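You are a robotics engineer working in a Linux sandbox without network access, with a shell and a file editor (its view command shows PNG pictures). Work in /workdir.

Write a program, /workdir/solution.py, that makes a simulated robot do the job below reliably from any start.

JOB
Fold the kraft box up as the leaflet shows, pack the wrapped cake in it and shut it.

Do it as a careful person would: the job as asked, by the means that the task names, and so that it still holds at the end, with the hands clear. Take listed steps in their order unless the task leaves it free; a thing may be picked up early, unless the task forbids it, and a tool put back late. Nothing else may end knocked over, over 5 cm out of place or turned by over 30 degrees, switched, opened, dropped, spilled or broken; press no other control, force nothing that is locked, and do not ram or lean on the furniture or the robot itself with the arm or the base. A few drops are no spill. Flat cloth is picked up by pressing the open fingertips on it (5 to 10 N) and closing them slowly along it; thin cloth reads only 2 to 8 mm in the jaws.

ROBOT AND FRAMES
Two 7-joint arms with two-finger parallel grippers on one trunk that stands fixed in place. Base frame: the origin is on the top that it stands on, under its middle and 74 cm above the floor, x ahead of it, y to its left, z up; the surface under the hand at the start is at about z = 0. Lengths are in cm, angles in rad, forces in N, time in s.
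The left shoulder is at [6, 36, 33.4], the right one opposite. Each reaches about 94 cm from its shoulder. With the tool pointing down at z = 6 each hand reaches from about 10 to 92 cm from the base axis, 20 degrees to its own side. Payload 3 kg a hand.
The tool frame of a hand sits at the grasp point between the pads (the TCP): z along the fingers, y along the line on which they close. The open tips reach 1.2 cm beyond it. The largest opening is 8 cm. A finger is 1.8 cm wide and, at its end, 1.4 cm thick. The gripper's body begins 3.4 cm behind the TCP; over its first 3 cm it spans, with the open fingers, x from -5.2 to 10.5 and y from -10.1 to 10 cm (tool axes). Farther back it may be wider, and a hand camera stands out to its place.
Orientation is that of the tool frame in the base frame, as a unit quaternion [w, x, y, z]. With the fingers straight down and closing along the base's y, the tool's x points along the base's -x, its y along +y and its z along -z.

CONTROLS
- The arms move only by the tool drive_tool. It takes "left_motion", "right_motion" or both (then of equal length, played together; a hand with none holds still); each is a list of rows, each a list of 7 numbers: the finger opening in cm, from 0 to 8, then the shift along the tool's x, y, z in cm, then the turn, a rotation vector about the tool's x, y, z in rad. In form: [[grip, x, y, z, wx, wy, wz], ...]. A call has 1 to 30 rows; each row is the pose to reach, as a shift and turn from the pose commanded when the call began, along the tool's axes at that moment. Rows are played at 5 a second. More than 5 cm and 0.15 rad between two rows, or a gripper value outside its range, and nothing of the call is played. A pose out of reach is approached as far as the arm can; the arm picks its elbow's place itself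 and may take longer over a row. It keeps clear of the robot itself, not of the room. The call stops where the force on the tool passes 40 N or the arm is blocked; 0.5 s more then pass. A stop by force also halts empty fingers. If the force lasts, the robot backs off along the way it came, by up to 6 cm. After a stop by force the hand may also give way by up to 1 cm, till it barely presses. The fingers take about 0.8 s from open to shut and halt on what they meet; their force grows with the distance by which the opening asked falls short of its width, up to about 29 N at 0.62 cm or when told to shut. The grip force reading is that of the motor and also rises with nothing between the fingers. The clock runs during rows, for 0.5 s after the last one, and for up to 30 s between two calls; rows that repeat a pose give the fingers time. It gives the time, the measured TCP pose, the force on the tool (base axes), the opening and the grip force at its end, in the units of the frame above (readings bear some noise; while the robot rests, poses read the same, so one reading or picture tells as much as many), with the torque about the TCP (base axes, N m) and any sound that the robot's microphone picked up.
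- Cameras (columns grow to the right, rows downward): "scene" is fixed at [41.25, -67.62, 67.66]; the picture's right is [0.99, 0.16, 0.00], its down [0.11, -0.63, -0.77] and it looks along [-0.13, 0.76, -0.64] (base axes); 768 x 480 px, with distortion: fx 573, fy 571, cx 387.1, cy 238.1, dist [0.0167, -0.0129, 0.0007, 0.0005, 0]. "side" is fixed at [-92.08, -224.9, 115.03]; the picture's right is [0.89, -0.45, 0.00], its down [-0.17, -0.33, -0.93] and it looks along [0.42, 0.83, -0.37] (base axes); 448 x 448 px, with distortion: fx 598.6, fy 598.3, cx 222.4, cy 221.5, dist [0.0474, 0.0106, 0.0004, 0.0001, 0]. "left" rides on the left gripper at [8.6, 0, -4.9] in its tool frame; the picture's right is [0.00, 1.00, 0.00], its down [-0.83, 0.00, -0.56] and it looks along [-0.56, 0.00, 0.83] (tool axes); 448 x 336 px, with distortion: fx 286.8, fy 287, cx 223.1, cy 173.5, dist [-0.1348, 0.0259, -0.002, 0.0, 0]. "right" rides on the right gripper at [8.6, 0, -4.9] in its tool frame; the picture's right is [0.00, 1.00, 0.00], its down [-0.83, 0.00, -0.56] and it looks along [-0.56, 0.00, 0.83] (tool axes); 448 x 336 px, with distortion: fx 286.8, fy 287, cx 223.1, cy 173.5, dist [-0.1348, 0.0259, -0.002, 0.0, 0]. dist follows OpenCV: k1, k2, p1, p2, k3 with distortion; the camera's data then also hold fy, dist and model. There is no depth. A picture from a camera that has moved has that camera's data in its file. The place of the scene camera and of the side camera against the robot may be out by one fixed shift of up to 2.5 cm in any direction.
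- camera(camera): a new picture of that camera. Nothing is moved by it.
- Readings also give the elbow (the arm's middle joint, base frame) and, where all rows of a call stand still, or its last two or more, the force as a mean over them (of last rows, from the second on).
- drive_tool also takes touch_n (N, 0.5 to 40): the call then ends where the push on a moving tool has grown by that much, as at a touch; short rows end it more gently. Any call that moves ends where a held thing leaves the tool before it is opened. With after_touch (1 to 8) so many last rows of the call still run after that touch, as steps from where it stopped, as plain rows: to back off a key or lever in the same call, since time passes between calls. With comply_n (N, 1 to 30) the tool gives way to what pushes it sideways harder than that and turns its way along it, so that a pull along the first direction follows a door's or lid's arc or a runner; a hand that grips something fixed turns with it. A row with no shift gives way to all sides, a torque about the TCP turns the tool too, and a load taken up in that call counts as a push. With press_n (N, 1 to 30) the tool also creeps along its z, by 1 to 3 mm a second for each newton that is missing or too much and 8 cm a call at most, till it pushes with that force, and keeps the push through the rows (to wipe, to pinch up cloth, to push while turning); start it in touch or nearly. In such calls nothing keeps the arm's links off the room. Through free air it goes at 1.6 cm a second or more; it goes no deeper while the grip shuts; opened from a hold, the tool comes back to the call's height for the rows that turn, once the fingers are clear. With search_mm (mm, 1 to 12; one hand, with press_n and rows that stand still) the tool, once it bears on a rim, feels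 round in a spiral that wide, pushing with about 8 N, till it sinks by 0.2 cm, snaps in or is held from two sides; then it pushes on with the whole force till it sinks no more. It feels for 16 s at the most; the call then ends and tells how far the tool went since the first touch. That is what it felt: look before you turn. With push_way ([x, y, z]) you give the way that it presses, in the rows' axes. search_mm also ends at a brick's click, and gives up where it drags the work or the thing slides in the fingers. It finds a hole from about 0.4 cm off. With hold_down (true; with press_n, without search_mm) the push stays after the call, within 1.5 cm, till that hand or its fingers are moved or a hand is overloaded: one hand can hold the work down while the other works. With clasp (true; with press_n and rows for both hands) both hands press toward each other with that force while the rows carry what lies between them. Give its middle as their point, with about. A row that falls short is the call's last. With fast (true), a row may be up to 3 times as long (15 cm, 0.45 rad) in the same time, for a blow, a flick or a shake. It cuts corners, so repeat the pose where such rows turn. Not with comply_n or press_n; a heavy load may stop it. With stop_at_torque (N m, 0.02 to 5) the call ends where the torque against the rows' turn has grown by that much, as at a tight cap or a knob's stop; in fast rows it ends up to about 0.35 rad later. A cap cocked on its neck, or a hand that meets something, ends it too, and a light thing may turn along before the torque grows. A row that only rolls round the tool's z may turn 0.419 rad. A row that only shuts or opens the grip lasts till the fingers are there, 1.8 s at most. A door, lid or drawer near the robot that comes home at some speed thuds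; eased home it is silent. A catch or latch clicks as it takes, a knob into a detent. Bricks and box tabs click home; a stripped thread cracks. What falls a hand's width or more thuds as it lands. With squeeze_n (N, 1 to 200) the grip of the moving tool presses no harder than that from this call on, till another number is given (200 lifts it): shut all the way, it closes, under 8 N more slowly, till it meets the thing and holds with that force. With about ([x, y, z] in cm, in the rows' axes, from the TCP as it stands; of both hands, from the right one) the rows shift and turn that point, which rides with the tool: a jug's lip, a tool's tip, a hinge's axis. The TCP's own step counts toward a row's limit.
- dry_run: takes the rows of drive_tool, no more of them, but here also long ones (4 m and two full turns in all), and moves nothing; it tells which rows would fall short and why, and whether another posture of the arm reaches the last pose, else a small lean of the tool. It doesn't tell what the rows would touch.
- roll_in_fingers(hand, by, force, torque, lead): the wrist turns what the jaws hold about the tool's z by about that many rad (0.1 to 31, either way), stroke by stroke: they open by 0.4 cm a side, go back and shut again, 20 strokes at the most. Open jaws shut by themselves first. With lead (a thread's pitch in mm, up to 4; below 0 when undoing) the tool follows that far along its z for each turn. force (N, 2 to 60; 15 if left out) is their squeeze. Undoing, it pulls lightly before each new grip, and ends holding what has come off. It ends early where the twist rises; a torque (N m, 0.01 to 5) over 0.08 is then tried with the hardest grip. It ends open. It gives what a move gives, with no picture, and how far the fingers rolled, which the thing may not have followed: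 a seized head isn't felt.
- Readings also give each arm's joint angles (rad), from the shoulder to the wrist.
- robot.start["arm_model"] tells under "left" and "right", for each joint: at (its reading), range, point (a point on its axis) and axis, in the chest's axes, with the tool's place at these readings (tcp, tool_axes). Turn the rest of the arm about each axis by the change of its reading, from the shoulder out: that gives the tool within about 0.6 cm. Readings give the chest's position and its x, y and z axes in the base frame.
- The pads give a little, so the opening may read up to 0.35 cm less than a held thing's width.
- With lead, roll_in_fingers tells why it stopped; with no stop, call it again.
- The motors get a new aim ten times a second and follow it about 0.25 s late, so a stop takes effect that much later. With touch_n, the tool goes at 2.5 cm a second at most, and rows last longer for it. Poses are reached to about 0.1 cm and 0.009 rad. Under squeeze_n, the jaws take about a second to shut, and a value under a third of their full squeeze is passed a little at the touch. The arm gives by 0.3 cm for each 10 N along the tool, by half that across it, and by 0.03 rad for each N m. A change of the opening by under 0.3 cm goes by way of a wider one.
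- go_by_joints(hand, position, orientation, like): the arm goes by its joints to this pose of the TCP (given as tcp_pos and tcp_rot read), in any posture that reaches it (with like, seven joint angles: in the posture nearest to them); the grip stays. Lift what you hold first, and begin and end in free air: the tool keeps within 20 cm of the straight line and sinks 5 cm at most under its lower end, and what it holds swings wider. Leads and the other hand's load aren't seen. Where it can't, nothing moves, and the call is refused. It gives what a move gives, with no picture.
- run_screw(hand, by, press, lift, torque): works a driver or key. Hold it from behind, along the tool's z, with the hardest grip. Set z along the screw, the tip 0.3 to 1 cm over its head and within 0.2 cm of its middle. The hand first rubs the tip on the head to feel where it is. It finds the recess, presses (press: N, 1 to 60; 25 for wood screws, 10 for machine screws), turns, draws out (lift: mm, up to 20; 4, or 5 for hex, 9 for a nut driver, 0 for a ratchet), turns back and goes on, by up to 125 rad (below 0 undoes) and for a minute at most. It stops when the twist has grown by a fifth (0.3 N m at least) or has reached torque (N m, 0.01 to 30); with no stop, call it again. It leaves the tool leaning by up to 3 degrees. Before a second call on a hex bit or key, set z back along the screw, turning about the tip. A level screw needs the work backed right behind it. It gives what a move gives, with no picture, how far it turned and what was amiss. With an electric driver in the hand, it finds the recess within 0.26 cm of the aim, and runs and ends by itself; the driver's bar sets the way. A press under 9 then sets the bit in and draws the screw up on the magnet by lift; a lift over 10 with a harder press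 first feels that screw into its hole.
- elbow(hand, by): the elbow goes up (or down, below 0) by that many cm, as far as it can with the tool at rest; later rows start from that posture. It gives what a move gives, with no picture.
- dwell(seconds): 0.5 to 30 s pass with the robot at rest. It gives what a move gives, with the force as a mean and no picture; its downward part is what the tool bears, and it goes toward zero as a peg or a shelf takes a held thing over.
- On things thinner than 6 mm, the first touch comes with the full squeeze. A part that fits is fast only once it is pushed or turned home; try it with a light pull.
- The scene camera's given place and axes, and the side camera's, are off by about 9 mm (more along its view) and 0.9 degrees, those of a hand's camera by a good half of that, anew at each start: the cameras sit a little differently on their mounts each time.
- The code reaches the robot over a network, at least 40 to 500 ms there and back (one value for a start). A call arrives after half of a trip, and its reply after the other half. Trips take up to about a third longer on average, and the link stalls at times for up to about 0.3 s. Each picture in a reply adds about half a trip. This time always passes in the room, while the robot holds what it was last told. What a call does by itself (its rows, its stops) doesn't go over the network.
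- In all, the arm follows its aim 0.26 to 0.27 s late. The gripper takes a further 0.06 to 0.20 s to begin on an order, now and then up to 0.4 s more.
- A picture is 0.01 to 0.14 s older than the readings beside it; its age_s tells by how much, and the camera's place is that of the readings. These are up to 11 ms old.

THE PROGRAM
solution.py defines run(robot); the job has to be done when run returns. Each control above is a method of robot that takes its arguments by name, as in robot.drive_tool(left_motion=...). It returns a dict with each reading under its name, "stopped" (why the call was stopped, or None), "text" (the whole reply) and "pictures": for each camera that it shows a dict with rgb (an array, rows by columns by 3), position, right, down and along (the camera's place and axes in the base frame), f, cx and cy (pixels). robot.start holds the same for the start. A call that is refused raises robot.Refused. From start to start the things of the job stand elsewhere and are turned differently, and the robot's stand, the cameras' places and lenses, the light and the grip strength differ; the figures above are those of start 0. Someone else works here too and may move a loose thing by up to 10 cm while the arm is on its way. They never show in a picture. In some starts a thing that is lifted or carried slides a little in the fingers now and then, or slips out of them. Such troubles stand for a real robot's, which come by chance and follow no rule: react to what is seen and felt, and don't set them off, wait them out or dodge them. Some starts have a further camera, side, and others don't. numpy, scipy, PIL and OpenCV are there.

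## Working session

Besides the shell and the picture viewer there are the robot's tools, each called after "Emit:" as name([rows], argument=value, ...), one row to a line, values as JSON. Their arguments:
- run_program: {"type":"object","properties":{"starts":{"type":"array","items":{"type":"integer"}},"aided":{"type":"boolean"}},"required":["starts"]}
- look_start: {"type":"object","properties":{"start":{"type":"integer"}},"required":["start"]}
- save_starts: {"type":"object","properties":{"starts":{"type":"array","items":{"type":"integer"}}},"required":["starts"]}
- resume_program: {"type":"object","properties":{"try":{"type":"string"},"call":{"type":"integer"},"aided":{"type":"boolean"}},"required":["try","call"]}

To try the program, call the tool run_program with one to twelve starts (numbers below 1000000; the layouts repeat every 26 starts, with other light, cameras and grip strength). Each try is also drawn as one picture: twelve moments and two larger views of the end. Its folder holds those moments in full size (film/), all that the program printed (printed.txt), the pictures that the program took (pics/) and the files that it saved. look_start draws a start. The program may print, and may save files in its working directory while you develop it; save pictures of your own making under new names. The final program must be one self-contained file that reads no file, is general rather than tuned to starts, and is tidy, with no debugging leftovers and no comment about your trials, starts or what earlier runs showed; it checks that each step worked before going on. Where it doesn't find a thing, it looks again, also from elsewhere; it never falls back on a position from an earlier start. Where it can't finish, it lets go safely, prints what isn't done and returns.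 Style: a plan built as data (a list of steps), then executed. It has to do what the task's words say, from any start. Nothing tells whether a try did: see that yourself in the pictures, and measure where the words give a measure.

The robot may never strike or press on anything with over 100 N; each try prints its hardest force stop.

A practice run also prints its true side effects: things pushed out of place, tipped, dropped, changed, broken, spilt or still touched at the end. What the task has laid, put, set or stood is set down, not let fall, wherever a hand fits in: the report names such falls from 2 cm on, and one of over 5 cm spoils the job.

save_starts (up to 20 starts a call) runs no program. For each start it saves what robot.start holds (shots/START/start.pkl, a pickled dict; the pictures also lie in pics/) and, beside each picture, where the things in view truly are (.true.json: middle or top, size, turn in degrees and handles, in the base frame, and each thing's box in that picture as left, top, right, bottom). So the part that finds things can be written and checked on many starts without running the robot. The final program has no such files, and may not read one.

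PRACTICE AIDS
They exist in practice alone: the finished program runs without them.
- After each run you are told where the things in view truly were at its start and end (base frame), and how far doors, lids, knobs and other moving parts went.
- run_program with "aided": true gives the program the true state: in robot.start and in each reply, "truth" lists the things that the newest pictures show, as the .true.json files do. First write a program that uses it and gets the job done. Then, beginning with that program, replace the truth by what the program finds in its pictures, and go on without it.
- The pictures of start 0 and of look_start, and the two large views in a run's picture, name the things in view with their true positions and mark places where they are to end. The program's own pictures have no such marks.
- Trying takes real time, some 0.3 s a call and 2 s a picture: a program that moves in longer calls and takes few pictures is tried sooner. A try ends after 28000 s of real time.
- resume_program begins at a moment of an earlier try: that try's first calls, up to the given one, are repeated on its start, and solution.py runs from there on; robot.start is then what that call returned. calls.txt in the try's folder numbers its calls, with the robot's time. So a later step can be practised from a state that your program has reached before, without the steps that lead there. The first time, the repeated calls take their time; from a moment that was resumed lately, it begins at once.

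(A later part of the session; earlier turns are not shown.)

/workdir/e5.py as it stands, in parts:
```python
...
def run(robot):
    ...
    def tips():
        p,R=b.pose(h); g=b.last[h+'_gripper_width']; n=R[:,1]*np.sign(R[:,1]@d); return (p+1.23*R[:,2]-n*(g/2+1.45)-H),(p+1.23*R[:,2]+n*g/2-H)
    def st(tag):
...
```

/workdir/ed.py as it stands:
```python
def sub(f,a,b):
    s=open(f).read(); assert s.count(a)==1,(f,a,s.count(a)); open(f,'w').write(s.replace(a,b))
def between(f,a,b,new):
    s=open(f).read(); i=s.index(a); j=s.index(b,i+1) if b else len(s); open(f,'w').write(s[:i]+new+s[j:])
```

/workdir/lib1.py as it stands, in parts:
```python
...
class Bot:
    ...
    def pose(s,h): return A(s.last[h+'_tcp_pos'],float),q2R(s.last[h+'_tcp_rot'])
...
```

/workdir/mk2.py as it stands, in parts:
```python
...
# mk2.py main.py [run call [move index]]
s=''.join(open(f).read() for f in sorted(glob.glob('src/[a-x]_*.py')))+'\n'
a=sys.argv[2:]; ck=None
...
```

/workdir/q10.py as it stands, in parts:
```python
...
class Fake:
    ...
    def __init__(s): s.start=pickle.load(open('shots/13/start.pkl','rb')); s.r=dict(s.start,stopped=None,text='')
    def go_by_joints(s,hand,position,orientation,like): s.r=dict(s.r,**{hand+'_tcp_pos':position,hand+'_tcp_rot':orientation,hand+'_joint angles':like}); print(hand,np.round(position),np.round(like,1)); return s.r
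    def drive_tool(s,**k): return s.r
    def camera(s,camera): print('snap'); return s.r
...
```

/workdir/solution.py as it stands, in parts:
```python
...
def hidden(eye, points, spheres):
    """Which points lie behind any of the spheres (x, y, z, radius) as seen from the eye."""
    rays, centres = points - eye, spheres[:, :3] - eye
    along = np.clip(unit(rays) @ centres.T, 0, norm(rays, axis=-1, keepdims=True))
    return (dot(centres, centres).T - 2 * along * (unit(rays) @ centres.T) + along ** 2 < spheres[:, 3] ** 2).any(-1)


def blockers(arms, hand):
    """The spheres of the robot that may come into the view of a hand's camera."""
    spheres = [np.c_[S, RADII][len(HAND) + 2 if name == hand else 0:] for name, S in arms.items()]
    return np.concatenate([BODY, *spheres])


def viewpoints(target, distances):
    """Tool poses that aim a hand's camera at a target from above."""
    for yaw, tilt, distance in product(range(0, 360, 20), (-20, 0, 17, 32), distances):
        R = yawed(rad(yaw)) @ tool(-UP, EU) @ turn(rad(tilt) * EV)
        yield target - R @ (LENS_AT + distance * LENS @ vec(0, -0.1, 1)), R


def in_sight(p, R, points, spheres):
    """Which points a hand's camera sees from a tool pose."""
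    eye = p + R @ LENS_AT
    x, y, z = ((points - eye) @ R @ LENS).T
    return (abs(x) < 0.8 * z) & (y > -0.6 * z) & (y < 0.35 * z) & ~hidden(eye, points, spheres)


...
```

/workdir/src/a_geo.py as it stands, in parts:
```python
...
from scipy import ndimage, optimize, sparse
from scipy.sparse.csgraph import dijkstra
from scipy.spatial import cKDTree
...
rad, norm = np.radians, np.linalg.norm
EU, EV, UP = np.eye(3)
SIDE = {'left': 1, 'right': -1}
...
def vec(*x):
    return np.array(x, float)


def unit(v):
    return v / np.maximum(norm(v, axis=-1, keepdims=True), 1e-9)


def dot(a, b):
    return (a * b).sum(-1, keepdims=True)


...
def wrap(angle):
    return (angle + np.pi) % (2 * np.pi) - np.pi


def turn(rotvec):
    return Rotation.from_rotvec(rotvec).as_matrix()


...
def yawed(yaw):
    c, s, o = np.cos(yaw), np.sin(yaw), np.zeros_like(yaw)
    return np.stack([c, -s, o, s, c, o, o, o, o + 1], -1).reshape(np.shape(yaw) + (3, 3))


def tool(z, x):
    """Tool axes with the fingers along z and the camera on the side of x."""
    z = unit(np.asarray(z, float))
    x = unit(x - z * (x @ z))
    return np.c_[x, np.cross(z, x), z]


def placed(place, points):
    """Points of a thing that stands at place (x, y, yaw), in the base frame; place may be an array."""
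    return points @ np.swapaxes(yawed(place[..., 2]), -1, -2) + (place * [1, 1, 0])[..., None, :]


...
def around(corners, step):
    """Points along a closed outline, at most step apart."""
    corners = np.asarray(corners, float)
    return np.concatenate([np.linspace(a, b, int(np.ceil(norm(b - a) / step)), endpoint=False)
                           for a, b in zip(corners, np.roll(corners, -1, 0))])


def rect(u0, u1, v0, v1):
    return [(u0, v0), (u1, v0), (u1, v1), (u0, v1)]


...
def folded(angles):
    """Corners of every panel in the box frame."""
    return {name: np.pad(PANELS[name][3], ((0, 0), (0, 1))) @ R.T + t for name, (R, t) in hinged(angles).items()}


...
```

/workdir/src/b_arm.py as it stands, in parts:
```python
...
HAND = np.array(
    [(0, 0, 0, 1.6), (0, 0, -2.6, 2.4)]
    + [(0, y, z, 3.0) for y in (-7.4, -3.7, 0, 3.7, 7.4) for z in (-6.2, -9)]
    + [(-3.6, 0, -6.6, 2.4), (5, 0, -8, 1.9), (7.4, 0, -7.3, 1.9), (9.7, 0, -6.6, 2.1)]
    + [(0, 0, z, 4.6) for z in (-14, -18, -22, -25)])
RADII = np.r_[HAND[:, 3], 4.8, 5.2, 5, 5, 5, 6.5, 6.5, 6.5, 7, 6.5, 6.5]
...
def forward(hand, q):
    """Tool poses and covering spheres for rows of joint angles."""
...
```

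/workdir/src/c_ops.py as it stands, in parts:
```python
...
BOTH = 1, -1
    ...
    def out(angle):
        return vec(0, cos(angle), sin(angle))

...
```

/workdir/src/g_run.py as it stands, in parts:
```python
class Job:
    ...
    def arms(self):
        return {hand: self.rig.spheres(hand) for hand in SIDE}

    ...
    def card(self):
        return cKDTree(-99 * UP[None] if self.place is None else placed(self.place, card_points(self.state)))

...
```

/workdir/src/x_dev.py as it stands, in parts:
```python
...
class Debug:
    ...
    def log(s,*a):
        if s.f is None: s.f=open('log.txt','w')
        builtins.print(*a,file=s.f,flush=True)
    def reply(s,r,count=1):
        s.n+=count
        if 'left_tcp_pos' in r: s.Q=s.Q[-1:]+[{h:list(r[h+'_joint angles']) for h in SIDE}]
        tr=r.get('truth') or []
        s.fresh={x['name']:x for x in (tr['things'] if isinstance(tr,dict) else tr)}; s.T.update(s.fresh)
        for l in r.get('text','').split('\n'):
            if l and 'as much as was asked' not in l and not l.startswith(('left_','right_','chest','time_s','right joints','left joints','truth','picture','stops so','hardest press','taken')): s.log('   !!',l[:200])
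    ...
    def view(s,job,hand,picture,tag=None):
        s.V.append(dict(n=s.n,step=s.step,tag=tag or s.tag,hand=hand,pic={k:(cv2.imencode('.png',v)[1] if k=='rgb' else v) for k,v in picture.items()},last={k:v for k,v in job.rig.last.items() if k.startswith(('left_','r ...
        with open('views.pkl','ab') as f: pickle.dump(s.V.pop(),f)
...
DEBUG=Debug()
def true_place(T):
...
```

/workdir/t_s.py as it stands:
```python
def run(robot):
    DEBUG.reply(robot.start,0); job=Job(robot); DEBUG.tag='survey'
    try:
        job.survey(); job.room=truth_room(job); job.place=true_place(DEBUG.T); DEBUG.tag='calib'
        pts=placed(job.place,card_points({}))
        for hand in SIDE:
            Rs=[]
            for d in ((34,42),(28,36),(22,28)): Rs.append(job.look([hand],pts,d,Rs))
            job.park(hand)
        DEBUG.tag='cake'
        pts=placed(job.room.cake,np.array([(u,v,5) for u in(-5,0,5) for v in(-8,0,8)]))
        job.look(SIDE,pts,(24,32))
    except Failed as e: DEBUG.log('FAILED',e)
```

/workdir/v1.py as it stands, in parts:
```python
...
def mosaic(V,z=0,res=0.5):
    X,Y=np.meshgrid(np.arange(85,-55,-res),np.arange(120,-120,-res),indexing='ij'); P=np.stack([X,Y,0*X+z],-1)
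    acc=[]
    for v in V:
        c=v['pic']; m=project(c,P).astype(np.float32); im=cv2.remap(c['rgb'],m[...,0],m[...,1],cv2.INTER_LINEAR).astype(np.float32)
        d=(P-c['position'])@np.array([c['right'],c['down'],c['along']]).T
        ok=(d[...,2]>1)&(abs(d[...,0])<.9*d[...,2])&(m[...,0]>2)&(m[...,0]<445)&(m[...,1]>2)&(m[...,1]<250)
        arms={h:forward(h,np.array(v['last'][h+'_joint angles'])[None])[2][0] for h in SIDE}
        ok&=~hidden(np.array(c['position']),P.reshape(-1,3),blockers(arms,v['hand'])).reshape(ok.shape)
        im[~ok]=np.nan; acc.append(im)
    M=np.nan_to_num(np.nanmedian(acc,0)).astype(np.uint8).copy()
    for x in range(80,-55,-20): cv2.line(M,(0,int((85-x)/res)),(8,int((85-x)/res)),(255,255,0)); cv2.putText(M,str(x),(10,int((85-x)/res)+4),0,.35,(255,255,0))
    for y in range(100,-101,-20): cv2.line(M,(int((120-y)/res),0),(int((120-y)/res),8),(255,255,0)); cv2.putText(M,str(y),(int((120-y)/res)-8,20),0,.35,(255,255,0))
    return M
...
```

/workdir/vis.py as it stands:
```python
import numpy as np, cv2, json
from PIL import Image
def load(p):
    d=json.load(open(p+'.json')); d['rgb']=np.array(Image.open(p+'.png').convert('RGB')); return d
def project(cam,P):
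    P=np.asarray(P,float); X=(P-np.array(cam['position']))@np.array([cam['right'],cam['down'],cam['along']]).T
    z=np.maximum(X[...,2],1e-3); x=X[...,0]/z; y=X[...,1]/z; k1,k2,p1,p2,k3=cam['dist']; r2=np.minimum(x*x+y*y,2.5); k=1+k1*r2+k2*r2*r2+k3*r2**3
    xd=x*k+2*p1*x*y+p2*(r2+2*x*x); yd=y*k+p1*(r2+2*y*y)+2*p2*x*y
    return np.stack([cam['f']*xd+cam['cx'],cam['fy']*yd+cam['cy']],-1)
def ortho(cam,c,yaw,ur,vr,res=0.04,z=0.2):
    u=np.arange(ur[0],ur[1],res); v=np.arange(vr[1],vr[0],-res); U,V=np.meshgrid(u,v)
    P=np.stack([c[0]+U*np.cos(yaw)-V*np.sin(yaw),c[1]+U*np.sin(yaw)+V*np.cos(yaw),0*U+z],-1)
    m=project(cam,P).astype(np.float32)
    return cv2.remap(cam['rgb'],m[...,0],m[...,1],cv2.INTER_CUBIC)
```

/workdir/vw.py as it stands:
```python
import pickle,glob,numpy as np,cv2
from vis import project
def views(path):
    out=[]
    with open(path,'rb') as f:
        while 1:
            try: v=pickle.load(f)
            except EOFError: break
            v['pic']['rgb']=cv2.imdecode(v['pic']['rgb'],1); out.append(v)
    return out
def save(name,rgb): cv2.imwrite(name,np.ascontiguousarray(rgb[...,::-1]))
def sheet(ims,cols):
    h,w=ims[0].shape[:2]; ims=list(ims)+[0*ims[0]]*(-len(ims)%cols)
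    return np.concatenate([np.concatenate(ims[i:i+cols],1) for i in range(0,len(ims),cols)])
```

View /tmp/a.png

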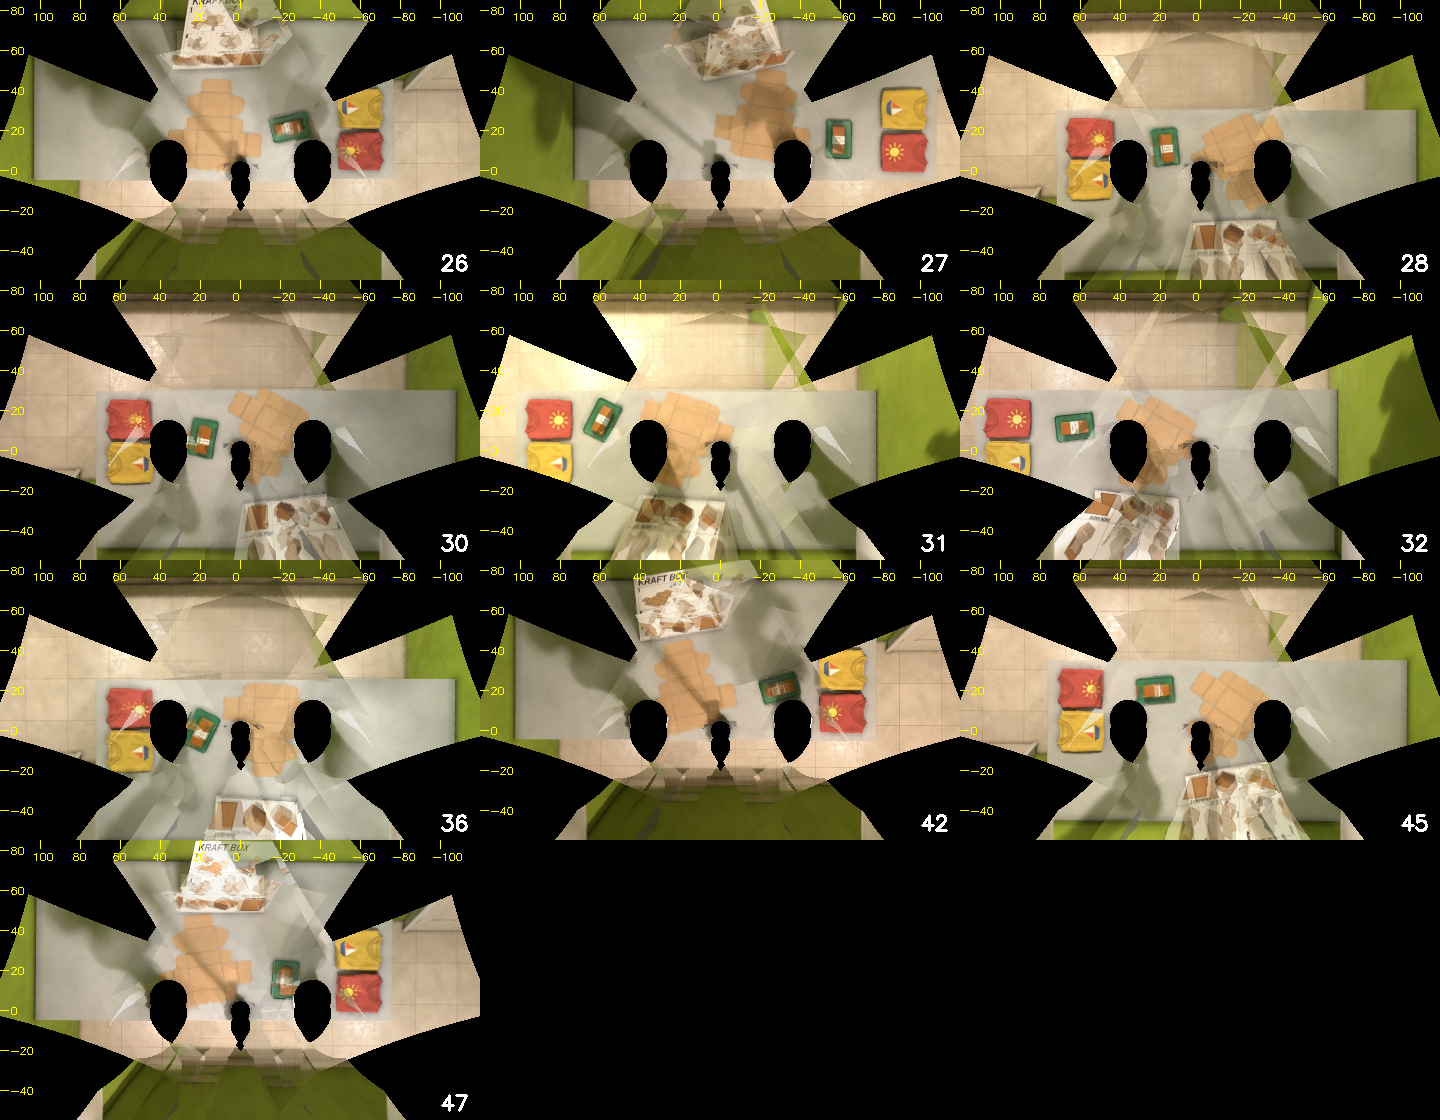

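```bash
cd /workdir && for s in 40 50; do for c in left right; do python3 -c "
import json;d=json.load(open('runs/061_start$s/pics/000_$c.json'));print($s,'$c',d['position'],d['along'])"; done; done; python3 -c "
from vw import *
from vis import load
ims=[]
for s in (14,24,18,0,2,6):
    ims.append(np.concatenate([load(f'shots/{s}/pics/000_side')['rgb'][:,:,:],cv2.resize(load(f'shots/{s}/pics/000_scene')['rgb'],(717,448))],1))
save('/tmp/a.png',cv2.resize(sheet(ims,2),None,fx=.75,fy=.75,interpolation=cv2.INTER_AREA))
"; ls shots/14/pics
```

```text
40 left [35.71, 45.99, 36.62] [0.563, -0.0003, -0.8265]
40 right [54.48, 2.28, 34.69] [0.5633, 0.0004, -0.8262]
50 left [27.29, 48.8, 35.61] [0.5617, -0.0003, -0.8273]
50 right [39.63, 5.48, 32.39] [0.5618, -0.0001, -0.8272]
000_left.json
000_left.png
000_left.true.json
000_right.json
000_right.png
000_right.true.json
000_scene.json
000_scene.png
000_scene.true.json
000_side.json
000_side.png
000_side.true.json
```

View /tmp/a.png

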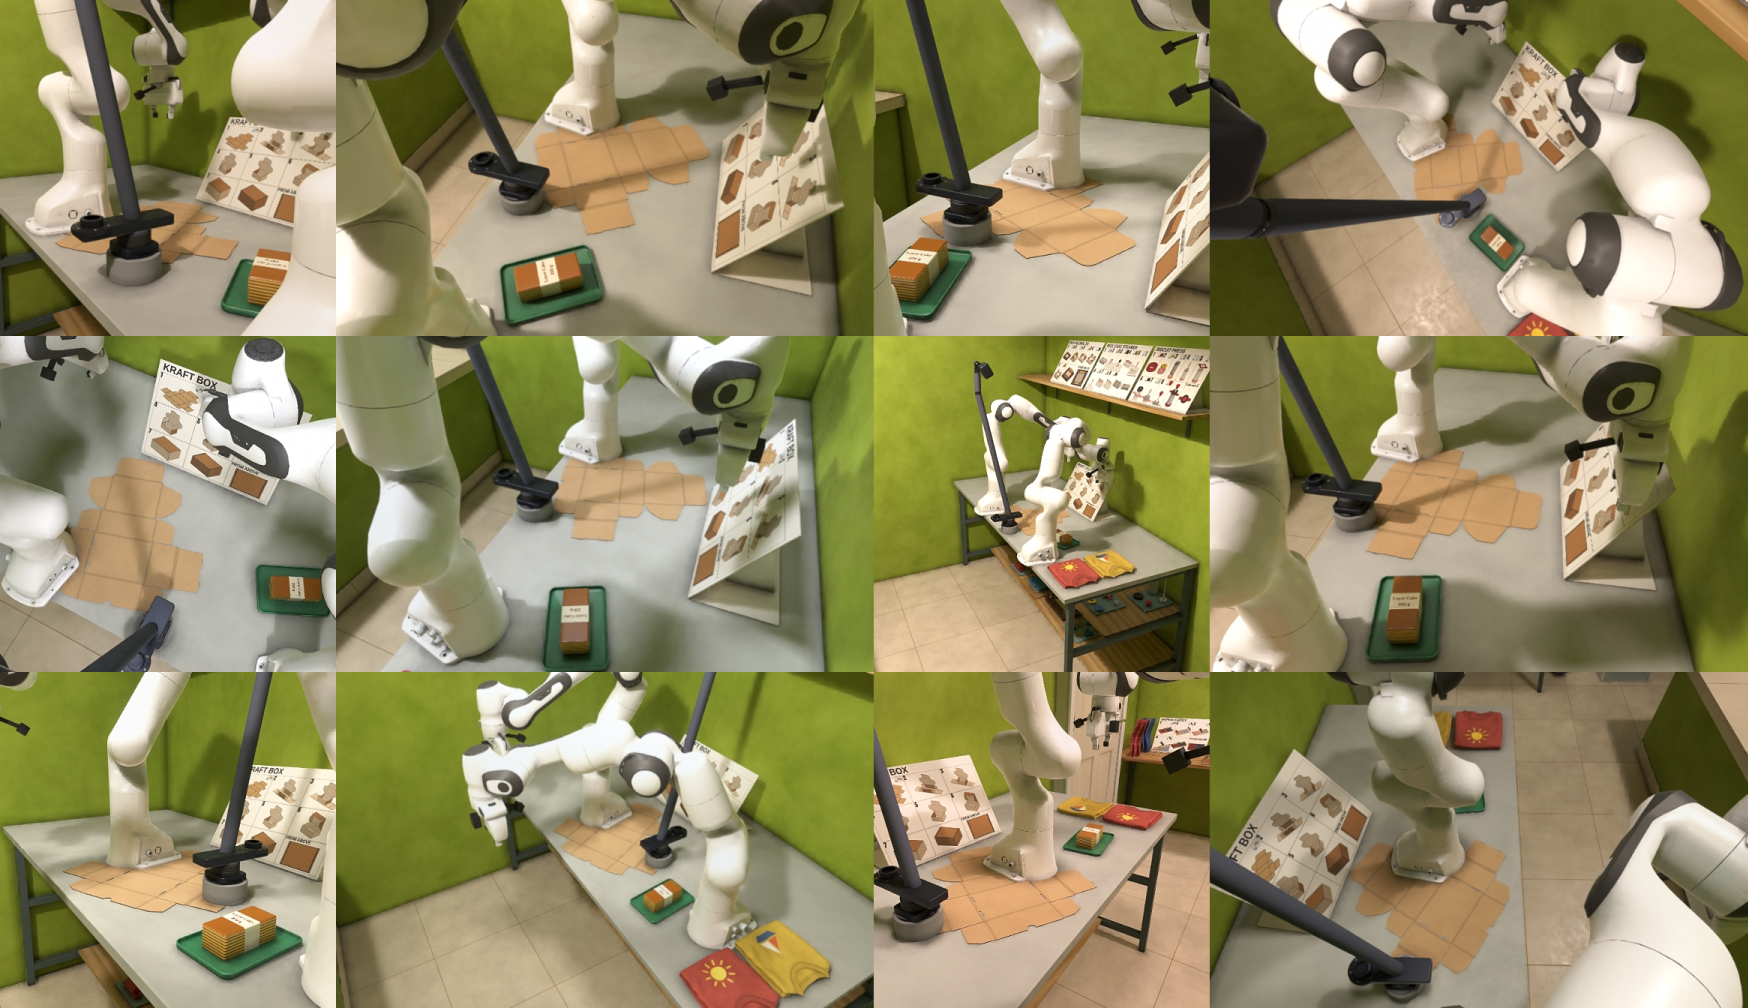

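```bash
cd /workdir && python3 -c "
from vw import *
from vis import load
c=load('shots/0/pics/000_side'); im=cv2.resize(c['rgb'],None,fx=3,fy=3,interpolation=cv2.INTER_CUBIC)
def line(a,b,col):
    p=project(c,np.linspace(a,b,20))*3+1; cv2.polylines(im,[np.int32(p)],False,col,1)
line((-5,-77,0),(75,-77,0),(255,0,0)); line((75,-77,0),(75,103,0),(255,0,0)); line((-5,-77,0),(-5,103,0),(255,0,0)); line((75,103,0),(75,103,100),(255,0,0))
for z,col in ((70,(0,0,255)),(80,(255,0,255))):
    line((76,-77,z),(76,103,z),col); line((56,-77,z),(56,103,z),col); line((56,-77,z),(76,-77,z),col);  line((56,-57,z),(76,-57,z),col)
save('/tmp/a.png',im[:1000,200:])
"
```

```text
(no output)
```

View /tmp/a.png

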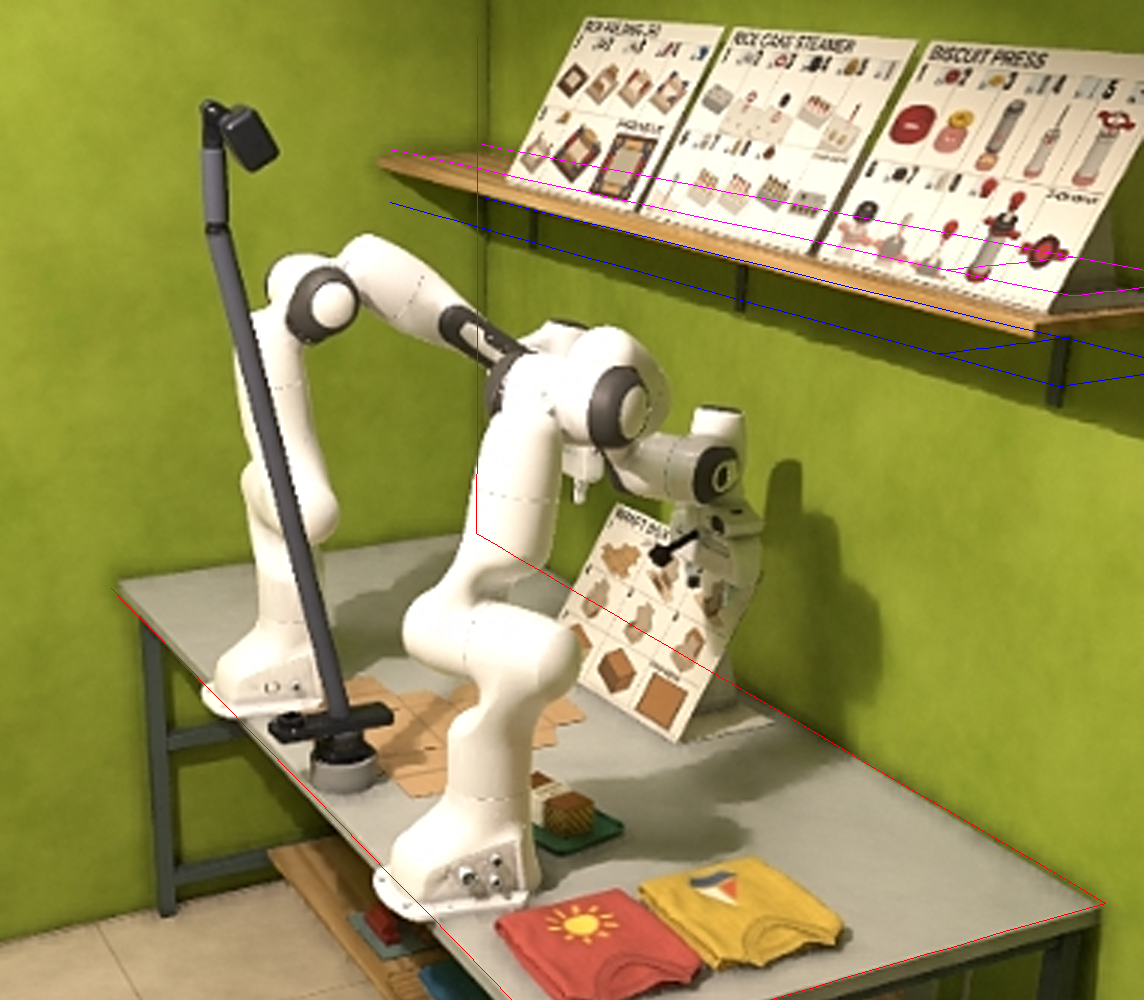

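```bash
cd /workdir
python3 -c "
from vw import *
ims=[]
for s,i in ((26,0),(31,6),(32,2),(36,14),(45,3),(47,4)):
    V=views(f'runs/061_start{s}/views.pkl'); v=V[min(i,len(V)-1)]; a=v['pic']['rgb']; L=np.log(cv2.GaussianBlur(a.astype(np.float32),(0,0),.8)+6)
    g=lambda x:np.repeat(np.uint8(np.clip(x,0,1)*255)[...,None],3,2)
    ims+=[a,g((L[...,0]-L[...,1]+.2)/.7),g((L[...,1]-L[...,2]+.1)/.8)]
save('/tmp/a.png',cv2.resize(sheet(ims,6),None,fx=.66,fy=.66,interpolation=cv2.INTER_AREA))
"
```

```text
(no output)
```

View /tmp/a.png

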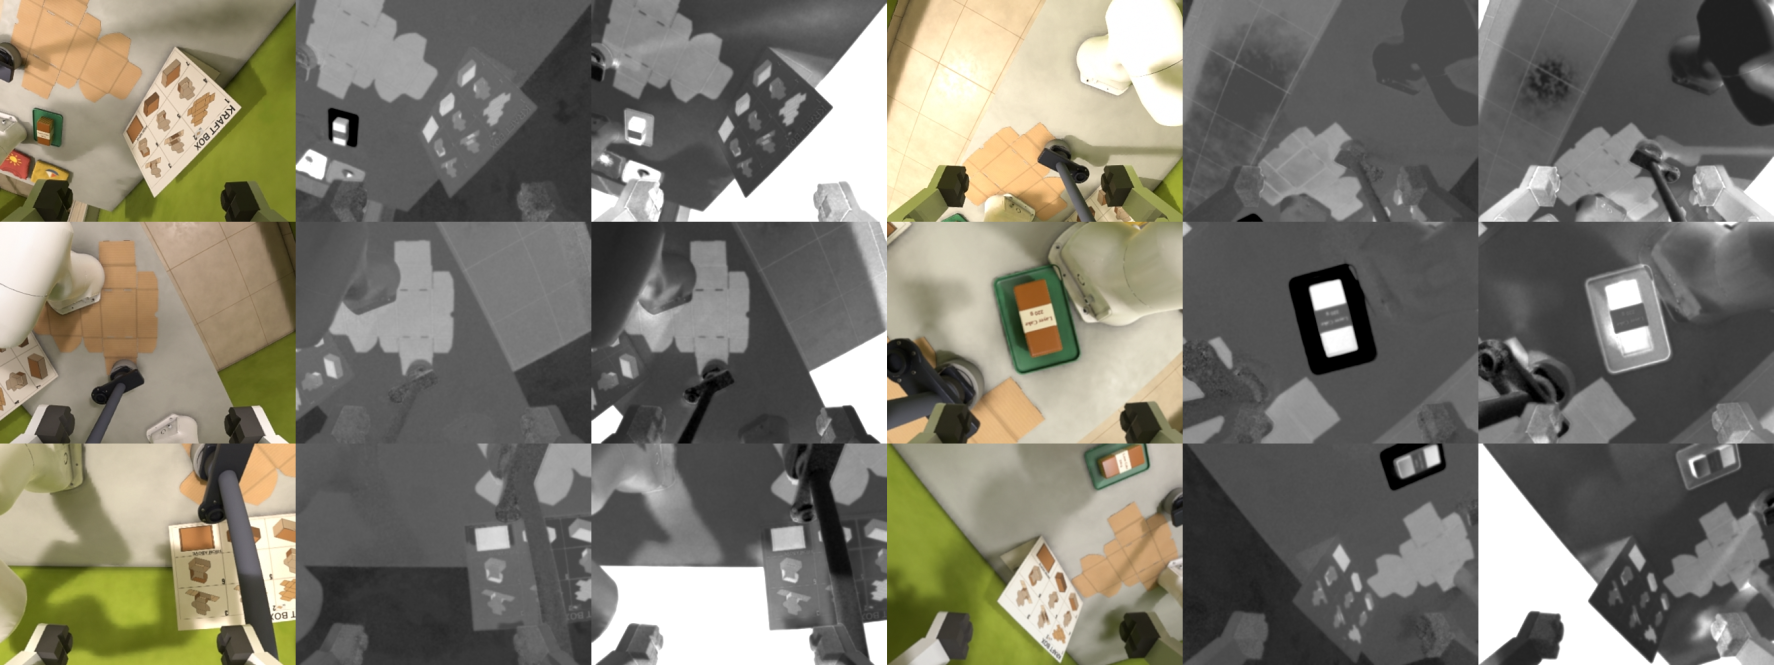

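```bash
cd /workdir && cp -r src src_old10 && cat > src/f_see.py <<'E'


# ---------------------------------------------------------------- where to look from

LENS_AT, LENS = vec(8.6, 0, -4.9), np.c_[vec(0, 1, 0), vec(-0.829, 0, -0.559), vec(-0.559, 0, 0.829)]
BODY = np.array(
    [(x, 0, z, 5.6) for x in (0, -7) for z in (3, 8)] + [(-0.4 * (z - 8), 0, z, 3.2) for z in range(12, 90, 4)]
    + [(x, 36 * s, z, 9.8) for s in BOTH for x in (-1, 6) for z in (3, 9)]
    + [(6, 36 * s, z, 8.5) for s in BOTH for z in (17, 25, 33)])


def hidden(eye, points, spheres):
    """Which points lie behind any of the spheres (x, y, z, radius) as seen from the eye."""
    rays, centres = points - eye, spheres[:, :3] - eye
    nearest = unit(rays) @ centres.T
    along = np.clip(nearest, 0, norm(rays, axis=-1, keepdims=True))
    return (dot(centres, centres).T - 2 * along * nearest + along ** 2 < spheres[:, 3] ** 2).any(-1)


def blockers(arms, hand):
    """The spheres of the robot that may come into the view of a hand's camera."""
    spheres = [np.c_[S, RADII][len(HAND) + 2 if name == hand else 0:] for name, S in arms.items()]
    return np.concatenate([BODY, *spheres])


def finger_spheres(p, R, opening):
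    joints = np.array([(0, s * (opening / 2 + y), z) for s in BOTH for y, z in ((0.7, 0.4), (0.9, -0.7), (1.4, -1.9), (1.9, -3.2))])
    return np.c_[p + joints @ R.T, np.full(len(joints), 1.55)]


def viewpoints(target, distances):
    """Tool poses that aim a hand's camera at a target from above."""
    for yaw, tilt, distance in product(range(0, 360, 20), (-20, 0, 17, 32), distances):
        R = yawed(rad(yaw)) @ tool(-UP, EU) @ turn(rad(tilt) * EV)
        yield target - R @ (LENS_AT + distance * LENS @ vec(0, -0.1, 1)), R


def in_sight(p, R, points, spheres):
    """Which points a hand's camera sees from a tool pose."""
    eye = p + R @ LENS_AT
    x, y, z = ((points - eye) @ R @ LENS).T
    return (abs(x) < 0.8 * z) & (y > -0.6 * z) & (y < 0.35 * z) & ~hidden(eye, points, spheres)


# ---------------------------------------------------------------- finding things in pictures

CANVAS = 500, 380
MIDDLE = (vec(*CANVAS) - 1) / 2


class Camera:
    """What is learnt about a hand's camera: how it sits on its mount, and how warm the table and the card look to it."""

    def __init__(self):
        self.mount, self.table, self.contrast = np.zeros(6), 0.0, 0.25


class View:
    """A picture without distortion, as warmth (red against green), which shadows hardly change; the robot is blanked out."""

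    def __init__(self, camera, picture, spheres):
        self.camera, self.f, self.eye = camera, picture['f'], vec(*picture['position'])
        self.axes = np.array([picture[name] for name in ('right', 'down', 'along')], float).T
        lens = np.array([[self.f, 0, picture['cx']], [0, picture['fy'], picture['cy']], [0, 0, 1]])
        ideal = np.array([[self.f, 0, MIDDLE[0]], [0, self.f, MIDDLE[1]], [0, 0, 1]])
        maps = cv2.initUndistortRectifyMap(lens, vec(*picture['dist']), None, ideal, CANVAS, cv2.CV_32FC1)
        rgb = cv2.GaussianBlur(np.asarray(picture['rgb'], np.float32), (0, 0), 0.7)
        logs = np.log(cv2.remap(rgb, *maps, cv2.INTER_LINEAR, borderValue=(np.nan,) * 3) + 6)
        pixels = np.stack(np.meshgrid(*(np.arange(1.5, n, 4) for n in CANVAS)), -1)
        rays = np.dstack([(pixels - MIDDLE) / self.f, np.ones(pixels.shape[:2])]) @ self.axes.T
        ground = self.eye + rays * self.eye[2] / np.maximum(-rays[..., 2:], 0.1)
        covered = hidden(self.eye, ground.reshape(-1, 3), spheres).reshape(pixels.shape[:2])
        logs[covered.repeat(4, 0).repeat(4, 1)] = np.nan
        self.warmth, self.light = logs[..., 0] - logs[..., 1], logs[..., 1]

    def shade(self):
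        """About 0 on the table, 1 on card, more on the cake and less on the tray."""
        return (self.warmth - self.camera.table) / self.camera.contrast

    def cardness(self):
        """1 on card and -1 on what is colder."""
        return np.clip((self.shade() - 0.62) * 5, -1, 1)

    def pixels(self, points):
        mount = self.camera.mount
        X = (points - self.eye - self.axes @ mount[:3]) @ (self.axes @ turn(mount[3:]))
        return self.f * X[..., :2] / np.maximum(X[..., 2:], 0.5) + MIDDLE

    def at(self, image, points):
        return sample(image, self.pixels(points), 0)


def sample(image, pixels, order=1):
    return ndimage.map_coordinates(image, [pixels[..., 1], pixels[..., 0]], order=order, cval=np.nan)


def filled(outlines):
    mask = np.zeros(CANVAS[::-1], np.float32)
    for outline in outlines:
        cv2.fillPoly(mask, [np.int32(np.clip(outline, -2e4, 2e4) * 8)], 1, shift=3)
    return mask


def search(views, image, points, weights, centre, spans, steps):
    """The place near centre at which weighted points score best in the pictures, and that score per sighting."""
    images = [image(view) for view in views]
    for _ in range(3):
        ticks = [np.arange(-(span // step), span // step + 1) * step for span, step in zip(spans, steps)]
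        places = centre + np.stack(np.meshgrid(*ticks), -1).reshape(-1, 3)
        P = placed(places, points)
        scores = sum(np.nan_to_num(view.at(values, P)) @ weights for view, values in zip(views, images))
        centre, spans, steps = places[scores.argmax()], 1.5 * steps, steps / 2.5
    seen = sum(np.isfinite(view.at(values, placed(centre, points))) @ abs(weights) for view, values in zip(views, images))
    return centre, scores.max() / (seen + 0.2 * abs(weights).sum())


def edge_weights(polygons):
    """A matrix that turns the corners of polygons into points along their edges, and where each polygon's points end."""
    blocks = []
    for corners in polygons:
        own = np.eye(len(corners))
        counts = np.ceil(norm(np.roll(corners, -1, 0) - corners, axis=1) / 0.7).astype(int)
        blocks.append(np.concatenate([np.linspace(a, b, n, endpoint=False) for a, b, n in zip(own, np.roll(own, -1, 0), counts)]))
    return block_diag(*blocks), np.cumsum([len(block) for block in blocks])[:-1]


def outline_errors(view, image, pixels, ends, reach):
    """The points on a shape's outline, their outward normals, and how far out the picture's edge lies (nan: none found)."""
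    outlines = np.split(pixels, ends)
    normals = unit(np.concatenate([np.roll(o, -1, 0) - o for o in outlines])) @ [[0, 1], [-1, 0]]
    mask = filled(outlines)
    side = sample(mask, pixels - 2.5 * normals, 0) - sample(mask, pixels + 2.5 * normals, 0)
    chosen = np.flatnonzero((abs(side) > 0.5) & np.isfinite(sample(image, pixels)))
    normals = normals[chosen] * side[chosen, None]
    profile = sample(image, pixels[chosen, None] + np.arange(-reach - 3.5, reach + 4)[:, None] * normals[:, None])
    drops = profile[:, :-1] - profile[:, 1:]
    windows = np.nan_to_num(np.lib.stride_tricks.sliding_window_view(drops, 7, 1), nan=-9)
    offsets = np.arange(-reach, reach + 1)
    heights = windows @ vec(0.4, 0.8, 1, 1, 1, 0.8, 0.4)
    best = (np.minimum(heights, 0.9) * (1 - 0.5 * abs(offsets) / reach) + 0.1 * windows[..., 3]).argmax(1)
    rows = np.arange(len(chosen))
    mass = np.maximum(windows[rows, best], 0) ** 2
    errors = offsets[best] + mass @ np.arange(-3, 4) / (mass.sum(1) + 1e-9)
    return chosen, normals, np.where(heights[rows, best] > 0.3, errors, np.nan)


def fit(views, shape, guess, doubt, sign=1, reaches=(24, 16, 10, 7, 5, 4, 4)):
    """Fit the outline of the polygons shape(x) to the edges of something warm (or cold, by sign).

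    Gives x, how uncertain it is, and the share of the outline in view that lies on such an edge."""
    weights, ends = edge_weights(shape(guess))
    images = [sign * np.clip(view.shade(), -1.3, 1.3) for view in views]

    def project(x):
        points = weights @ np.concatenate(shape(x))
        return [view.pixels(points) for view in views]

    x = guess
    for reach in reaches:
        nudged = [project(x + 0.01 * step) for step in np.diag(doubt)]
        slopes, errors = [], []
        for k, pixels in enumerate(project(x)):
            chosen, normals, found = outline_errors(views[k], images[k], pixels, ends, reach)
            slopes.append(np.array([((moved[k] - pixels)[chosen] * normals).sum(1) for moved in nudged]).T / 0.01)
            errors.append(found)
        slopes, errors = np.concatenate(slopes), np.concatenate(errors)
        J, e, step = slopes[np.isfinite(errors)], errors[np.isfinite(errors)], np.zeros(len(x))
        for _ in range(5):
            trust = 0.1 / (1 + ((e - J @ step) / (0.3 * reach)) ** 2) ** 2 / max(1, reach / 7) ** 2
            spread = np.linalg.inv(J.T @ (trust[:, None] * J) + np.eye(len(x)))
            step = spread @ (J.T @ (trust * e) + (guess - x) / doubt)
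        x = x + doubt * step
    shape(x)
    return x, doubt * np.sqrt(np.diag(spread)), (abs(e - J @ step) < 2.5).sum() / (len(errors) + 5)


def block(size, place):
    """The faces of a block that stands at place (x, y, yaw), from the height size[3] up."""
    base = np.array(rect(-size[0] / 2, size[0] / 2, -size[1] / 2, size[1] / 2))
    low, high = (np.c_[base, np.full(4, z)] for z in (size[3], size[2]))
    return [placed(place, face) for face in (high, *(np.array([low[i - 1], low[i], high[i], high[i - 1]]) for i in range(4)))]


def card_grid(angles):
    """Points spread over the panels of the card."""
    return np.concatenate([c.mean(0) + k * (around(c, 5) - c.mean(0)) for c in folded(angles).values() for k in (0.85,)])
E
python3 - <<'E'
from ed import *
sub('src/a_geo.py','from scipy.sparse.csgraph','from scipy.linalg import block_diag\nfrom scipy.sparse.csgraph')
E
cat > vb.py <<'E'
import sys,time,glob,warnings
from vw import *
warnings.simplefilter('ignore')
exec(''.join(open(f).read() for f in sorted(glob.glob('src/[a-x]_*.py'))).replace('def run(robot)','def _run(robot)'))
np.set_printoptions(suppress=True,precision=2,linewidth=170)
def mkview(v,cams):
    L=v['last']; arms={h:forward(h,np.array(L[h+'_joint angles'])[None])[2][0] for h in SIDE}
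    fs=[finger_spheres(vec(*L[h+'_tcp_pos']),Rotation.from_quat(np.roll(L[h+'_tcp_rot'],-1)).as_matrix(),L[h+'_gripper_width']) for h in SIDE]
    w=View(cams[v['hand']],v['pic'],np.concatenate([blockers(arms,v['hand']),*fs])); w.v=v; return w
def undist(w):
    p=w.v['pic']; lens=np.array([[w.f,0,p['cx']],[0,p['fy'],p['cy']],[0,0,1]]); ideal=np.array([[w.f,0,MIDDLE[0]],[0,w.f,MIDDLE[1]],[0,0,1]])
    im=cv2.remap(p['rgb'],*cv2.initUndistortRectifyMap(lens,vec(*p['dist']),None,ideal,CANVAS,cv2.CV_32FC1),cv2.INTER_LINEAR)
    m=np.isnan(w.warmth); im[m]=im[m]*[.6,.6,1]; return im
def draw(w,polys,col=(0,0,255),im=None,k=1):
    im=cv2.resize(undist(w),None,fx=k,fy=k,interpolation=cv2.INTER_CUBIC) if im is None else im
    for c in polys: cv2.polylines(im,[np.int32(np.clip((w.pixels(around(c,1))+.5)*k-.5,-1e4,1e4)*8)],True,col,1,cv2.LINE_AA,3)
    return im
def tplace(v):
    DEBUG.fresh=v['fresh']; return true_place(v['T'])
def pl(t): return vec(t['centre'][0],t['centre'][1],rad(t['yaw']))
D=vec(1,1,180/np.pi)
E
cat > v2.py <<'E'
from vb import *
ims=[]
for d in sorted(glob.glob('runs/061*/views.pkl')):
    cams={h:Camera() for h in SIDE}; W=[mkview(v,cams) for v in views(d)]; S=[w for w in W if w.v['tag']=='survey']; C=[w for w in W if w.v['tag']=='calib']
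    strip=np.array([(x,y,0) for x in range(0,25,2) for y in range(-64,65,2)])
    for h in SIDE: cams[h].table=np.nanpercentile([w.at(w.warmth,strip) for w in S if w.camera is cams[h]],35)
    t=time.time(); G=card_grid({})
    place,sc=search(S,View.cardness,G,np.ones(len(G)),vec(12,0,0),vec(24,36,np.pi),vec(4,4,rad(15)))
    T=tplace(W[-1].v); t1=time.time()-t
    for h in SIDE: cams[h].contrast=np.nanmedian([w.at(w.warmth,placed(place,G)) for w in S if w.camera is cams[h]])-cams[h].table
    flat=list(folded({}).values())
    def shape(x):
        cams['left'].mount,cams['right'].mount=x[3:9],x[9:15]
        return [placed(x[:3],c) for c in flat]
    m=np.r_[.4,.4,.4,.007,.007,.007]; t=time.time()
    x,sd,q=fit(C+S,shape,np.r_[place,np.zeros(12)],np.r_[2,2,.1,m,m])
    e=lambda p:np.r_[(p-T)[:2],np.degrees(wrap(p[2]-T[2]))]
    print(d[14:16],len(G),'coarse',e(place),'%.2f'%sc,'fit',e(x[:3]),'q %.2f'%q,'sd',sd[:3]*D,'col',np.array([(c.table,c.contrast) for c in cams.values()]).ravel(),'t %.1f %.1f'%(t1,time.time()-t))
    print('     ',x[3:9]*[1,1,1,57,57,57],x[9:]*[1,1,1,57,57,57],sd[3:9]*[1,1,1,57,57,57])
    if d[14:16]=='26': ims=[draw(w,shape(x),k=2) for w in (C[0],C[2])]
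save('/tmp/a.png',sheet(ims,2))
E
OMP_NUM_THREADS=1 python3 v2.py
```

```text
26 166 coarse [  6.92  -4.68 114.6 ] 0.44 fit [  7.08  -5.61 110.72] q 0.10 sd [0.11 0.11 0.33] col [0.06 0.19 0.03 0.19] t 0.6 0.2
      [ 0.03 -0.13  0.12  0.12  0.03 -0.  ] [ 0.01 -0.2  -0.05  0.15  0.05  0.02] [0.26 0.21 0.2  0.24 0.24 0.28]
27 166 coarse [   7.46    2.96 -128.4 ] 0.62 fit [   5.41    2.   -124.68] q 0.18 sd [0.09 0.09 0.3 ] col [0.05 0.2  0.06 0.2 ] t 0.5 0.2
      [-0.16 -0.12  0.07  0.27 -0.04 -0.17] [ 0.19  0.1   0.01 -0.01  0.17  0.03] [0.19 0.18 0.21 0.2  0.18 0.21]
28 166 coarse [  -8.26  -10.2  -133.6 ] 0.42 fit [  -7.9   -11.41 -130.  ] q 0.11 sd [0.1  0.09 0.31] col [0.06 0.18 0.05 0.19] t 0.5 0.2
      [-0.19 -0.1  -0.27  0.05 -0.28  0.11] [ 0.08  0.01  0.08 -0.07  0.11  0.17] [0.24 0.2  0.18 0.23 0.21 0.22]
30 166 coarse [ -4.     5.1  110.19] 0.50 fit [ -2.12   3.82 113.3 ] q 0.23 sd [0.07 0.07 0.29] col [0.06 0.19 0.03 0.19] t 0.5 0.2
      [-0.1  -0.    0.14 -0.13 -0.02 -0.01] [ 0.04 -0.06 -0.03  0.14  0.1  -0.09] [0.2  0.19 0.16 0.22 0.22 0.2 ]
31 166 coarse [-11.7   10.04 140.4 ] 0.34 fit [-10.07  11.16 134.7 ] q 0.11 sd [0.12 0.11 0.35] col [0.04 0.19 0.05 0.18] t 0.5 0.2
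      [ 0.11  0.01  0.05 -0.04  0.14 -0.04] [ 0.23  0.01 -0.27 -0.11  0.33  0.01] [0.26 0.24 0.2  0.25 0.24 0.26]
32 166 coarse [0.26 0.76 0.  ] 0.46 fit [0.07 0.   0.23] q 0.92 sd [0.03 0.03 0.1 ] col [0.05 0.19 0.04 0.18] t 0.5 0.2
      [-0.08 -0.36  0.76 -0.43 -0.14 -0.3 ] [ 0.07 -0.37 -0.13 -0.06  0.39  0.06] [0.1  0.08 0.05 0.11 0.12 0.09]
36 166 coarse [-9.26  2.8  92.58] 0.42 fit [-9.54  4.07 95.6 ] q 0.20 sd [0.08 0.1  0.28] col [0.03 0.18 0.02 0.19] t 0.5 0.2
      [-0.26 -0.11  0.1  -0.08 -0.11 -0.16] [-0.13 -0.24 -0.16  0.19 -0.12 -0.21] [0.22 0.19 0.15 0.23 0.23 0.24]
42 166 coarse [  7.2   -1.66 111.4 ] 0.46 fit [  4.48  -1.59 111.76] q 0.20 sd [0.08 0.08 0.32] col [0.07 0.19 0.08 0.19] t 0.5 0.2
      [-0.07  0.01 -0.29  0.14 -0.16 -0.13] [ 0.17 -0.    0.3  -0.14  0.16  0.18] [0.2  0.2  0.17 0.23 0.22 0.23]
45 166 coarse [ -3.96   3.3  111.93] 0.47 fit [ -2.09   3.61 112.95] q 0.25 sd [0.17 0.15 0.42] col [0.06 0.19 0.04 0.19] t 0.5 0.1
      [ 0.07 -0.04  0.02  0.08  0.14 -0.04] [ 0.19 -0.09  0.02  0.11  0.2  -0.04] [0.27 0.26 0.21 0.23 0.24 0.22]
47 166 coarse [  5.16  -2.36 120.4 ] 0.43 fit [  4.54  -1.42 122.67] q 0.20 sd [0.09 0.08 0.28] col [0.06 0.19 0.03 0.19] t 0.5 0.2
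      [0.07 0.05 0.1  0.02 0.04 0.07] [-0.39 -0.01  0.24  0.26 -0.32 -0.16] [0.18 0.16 0.16 0.2  0.2  0.22]
```

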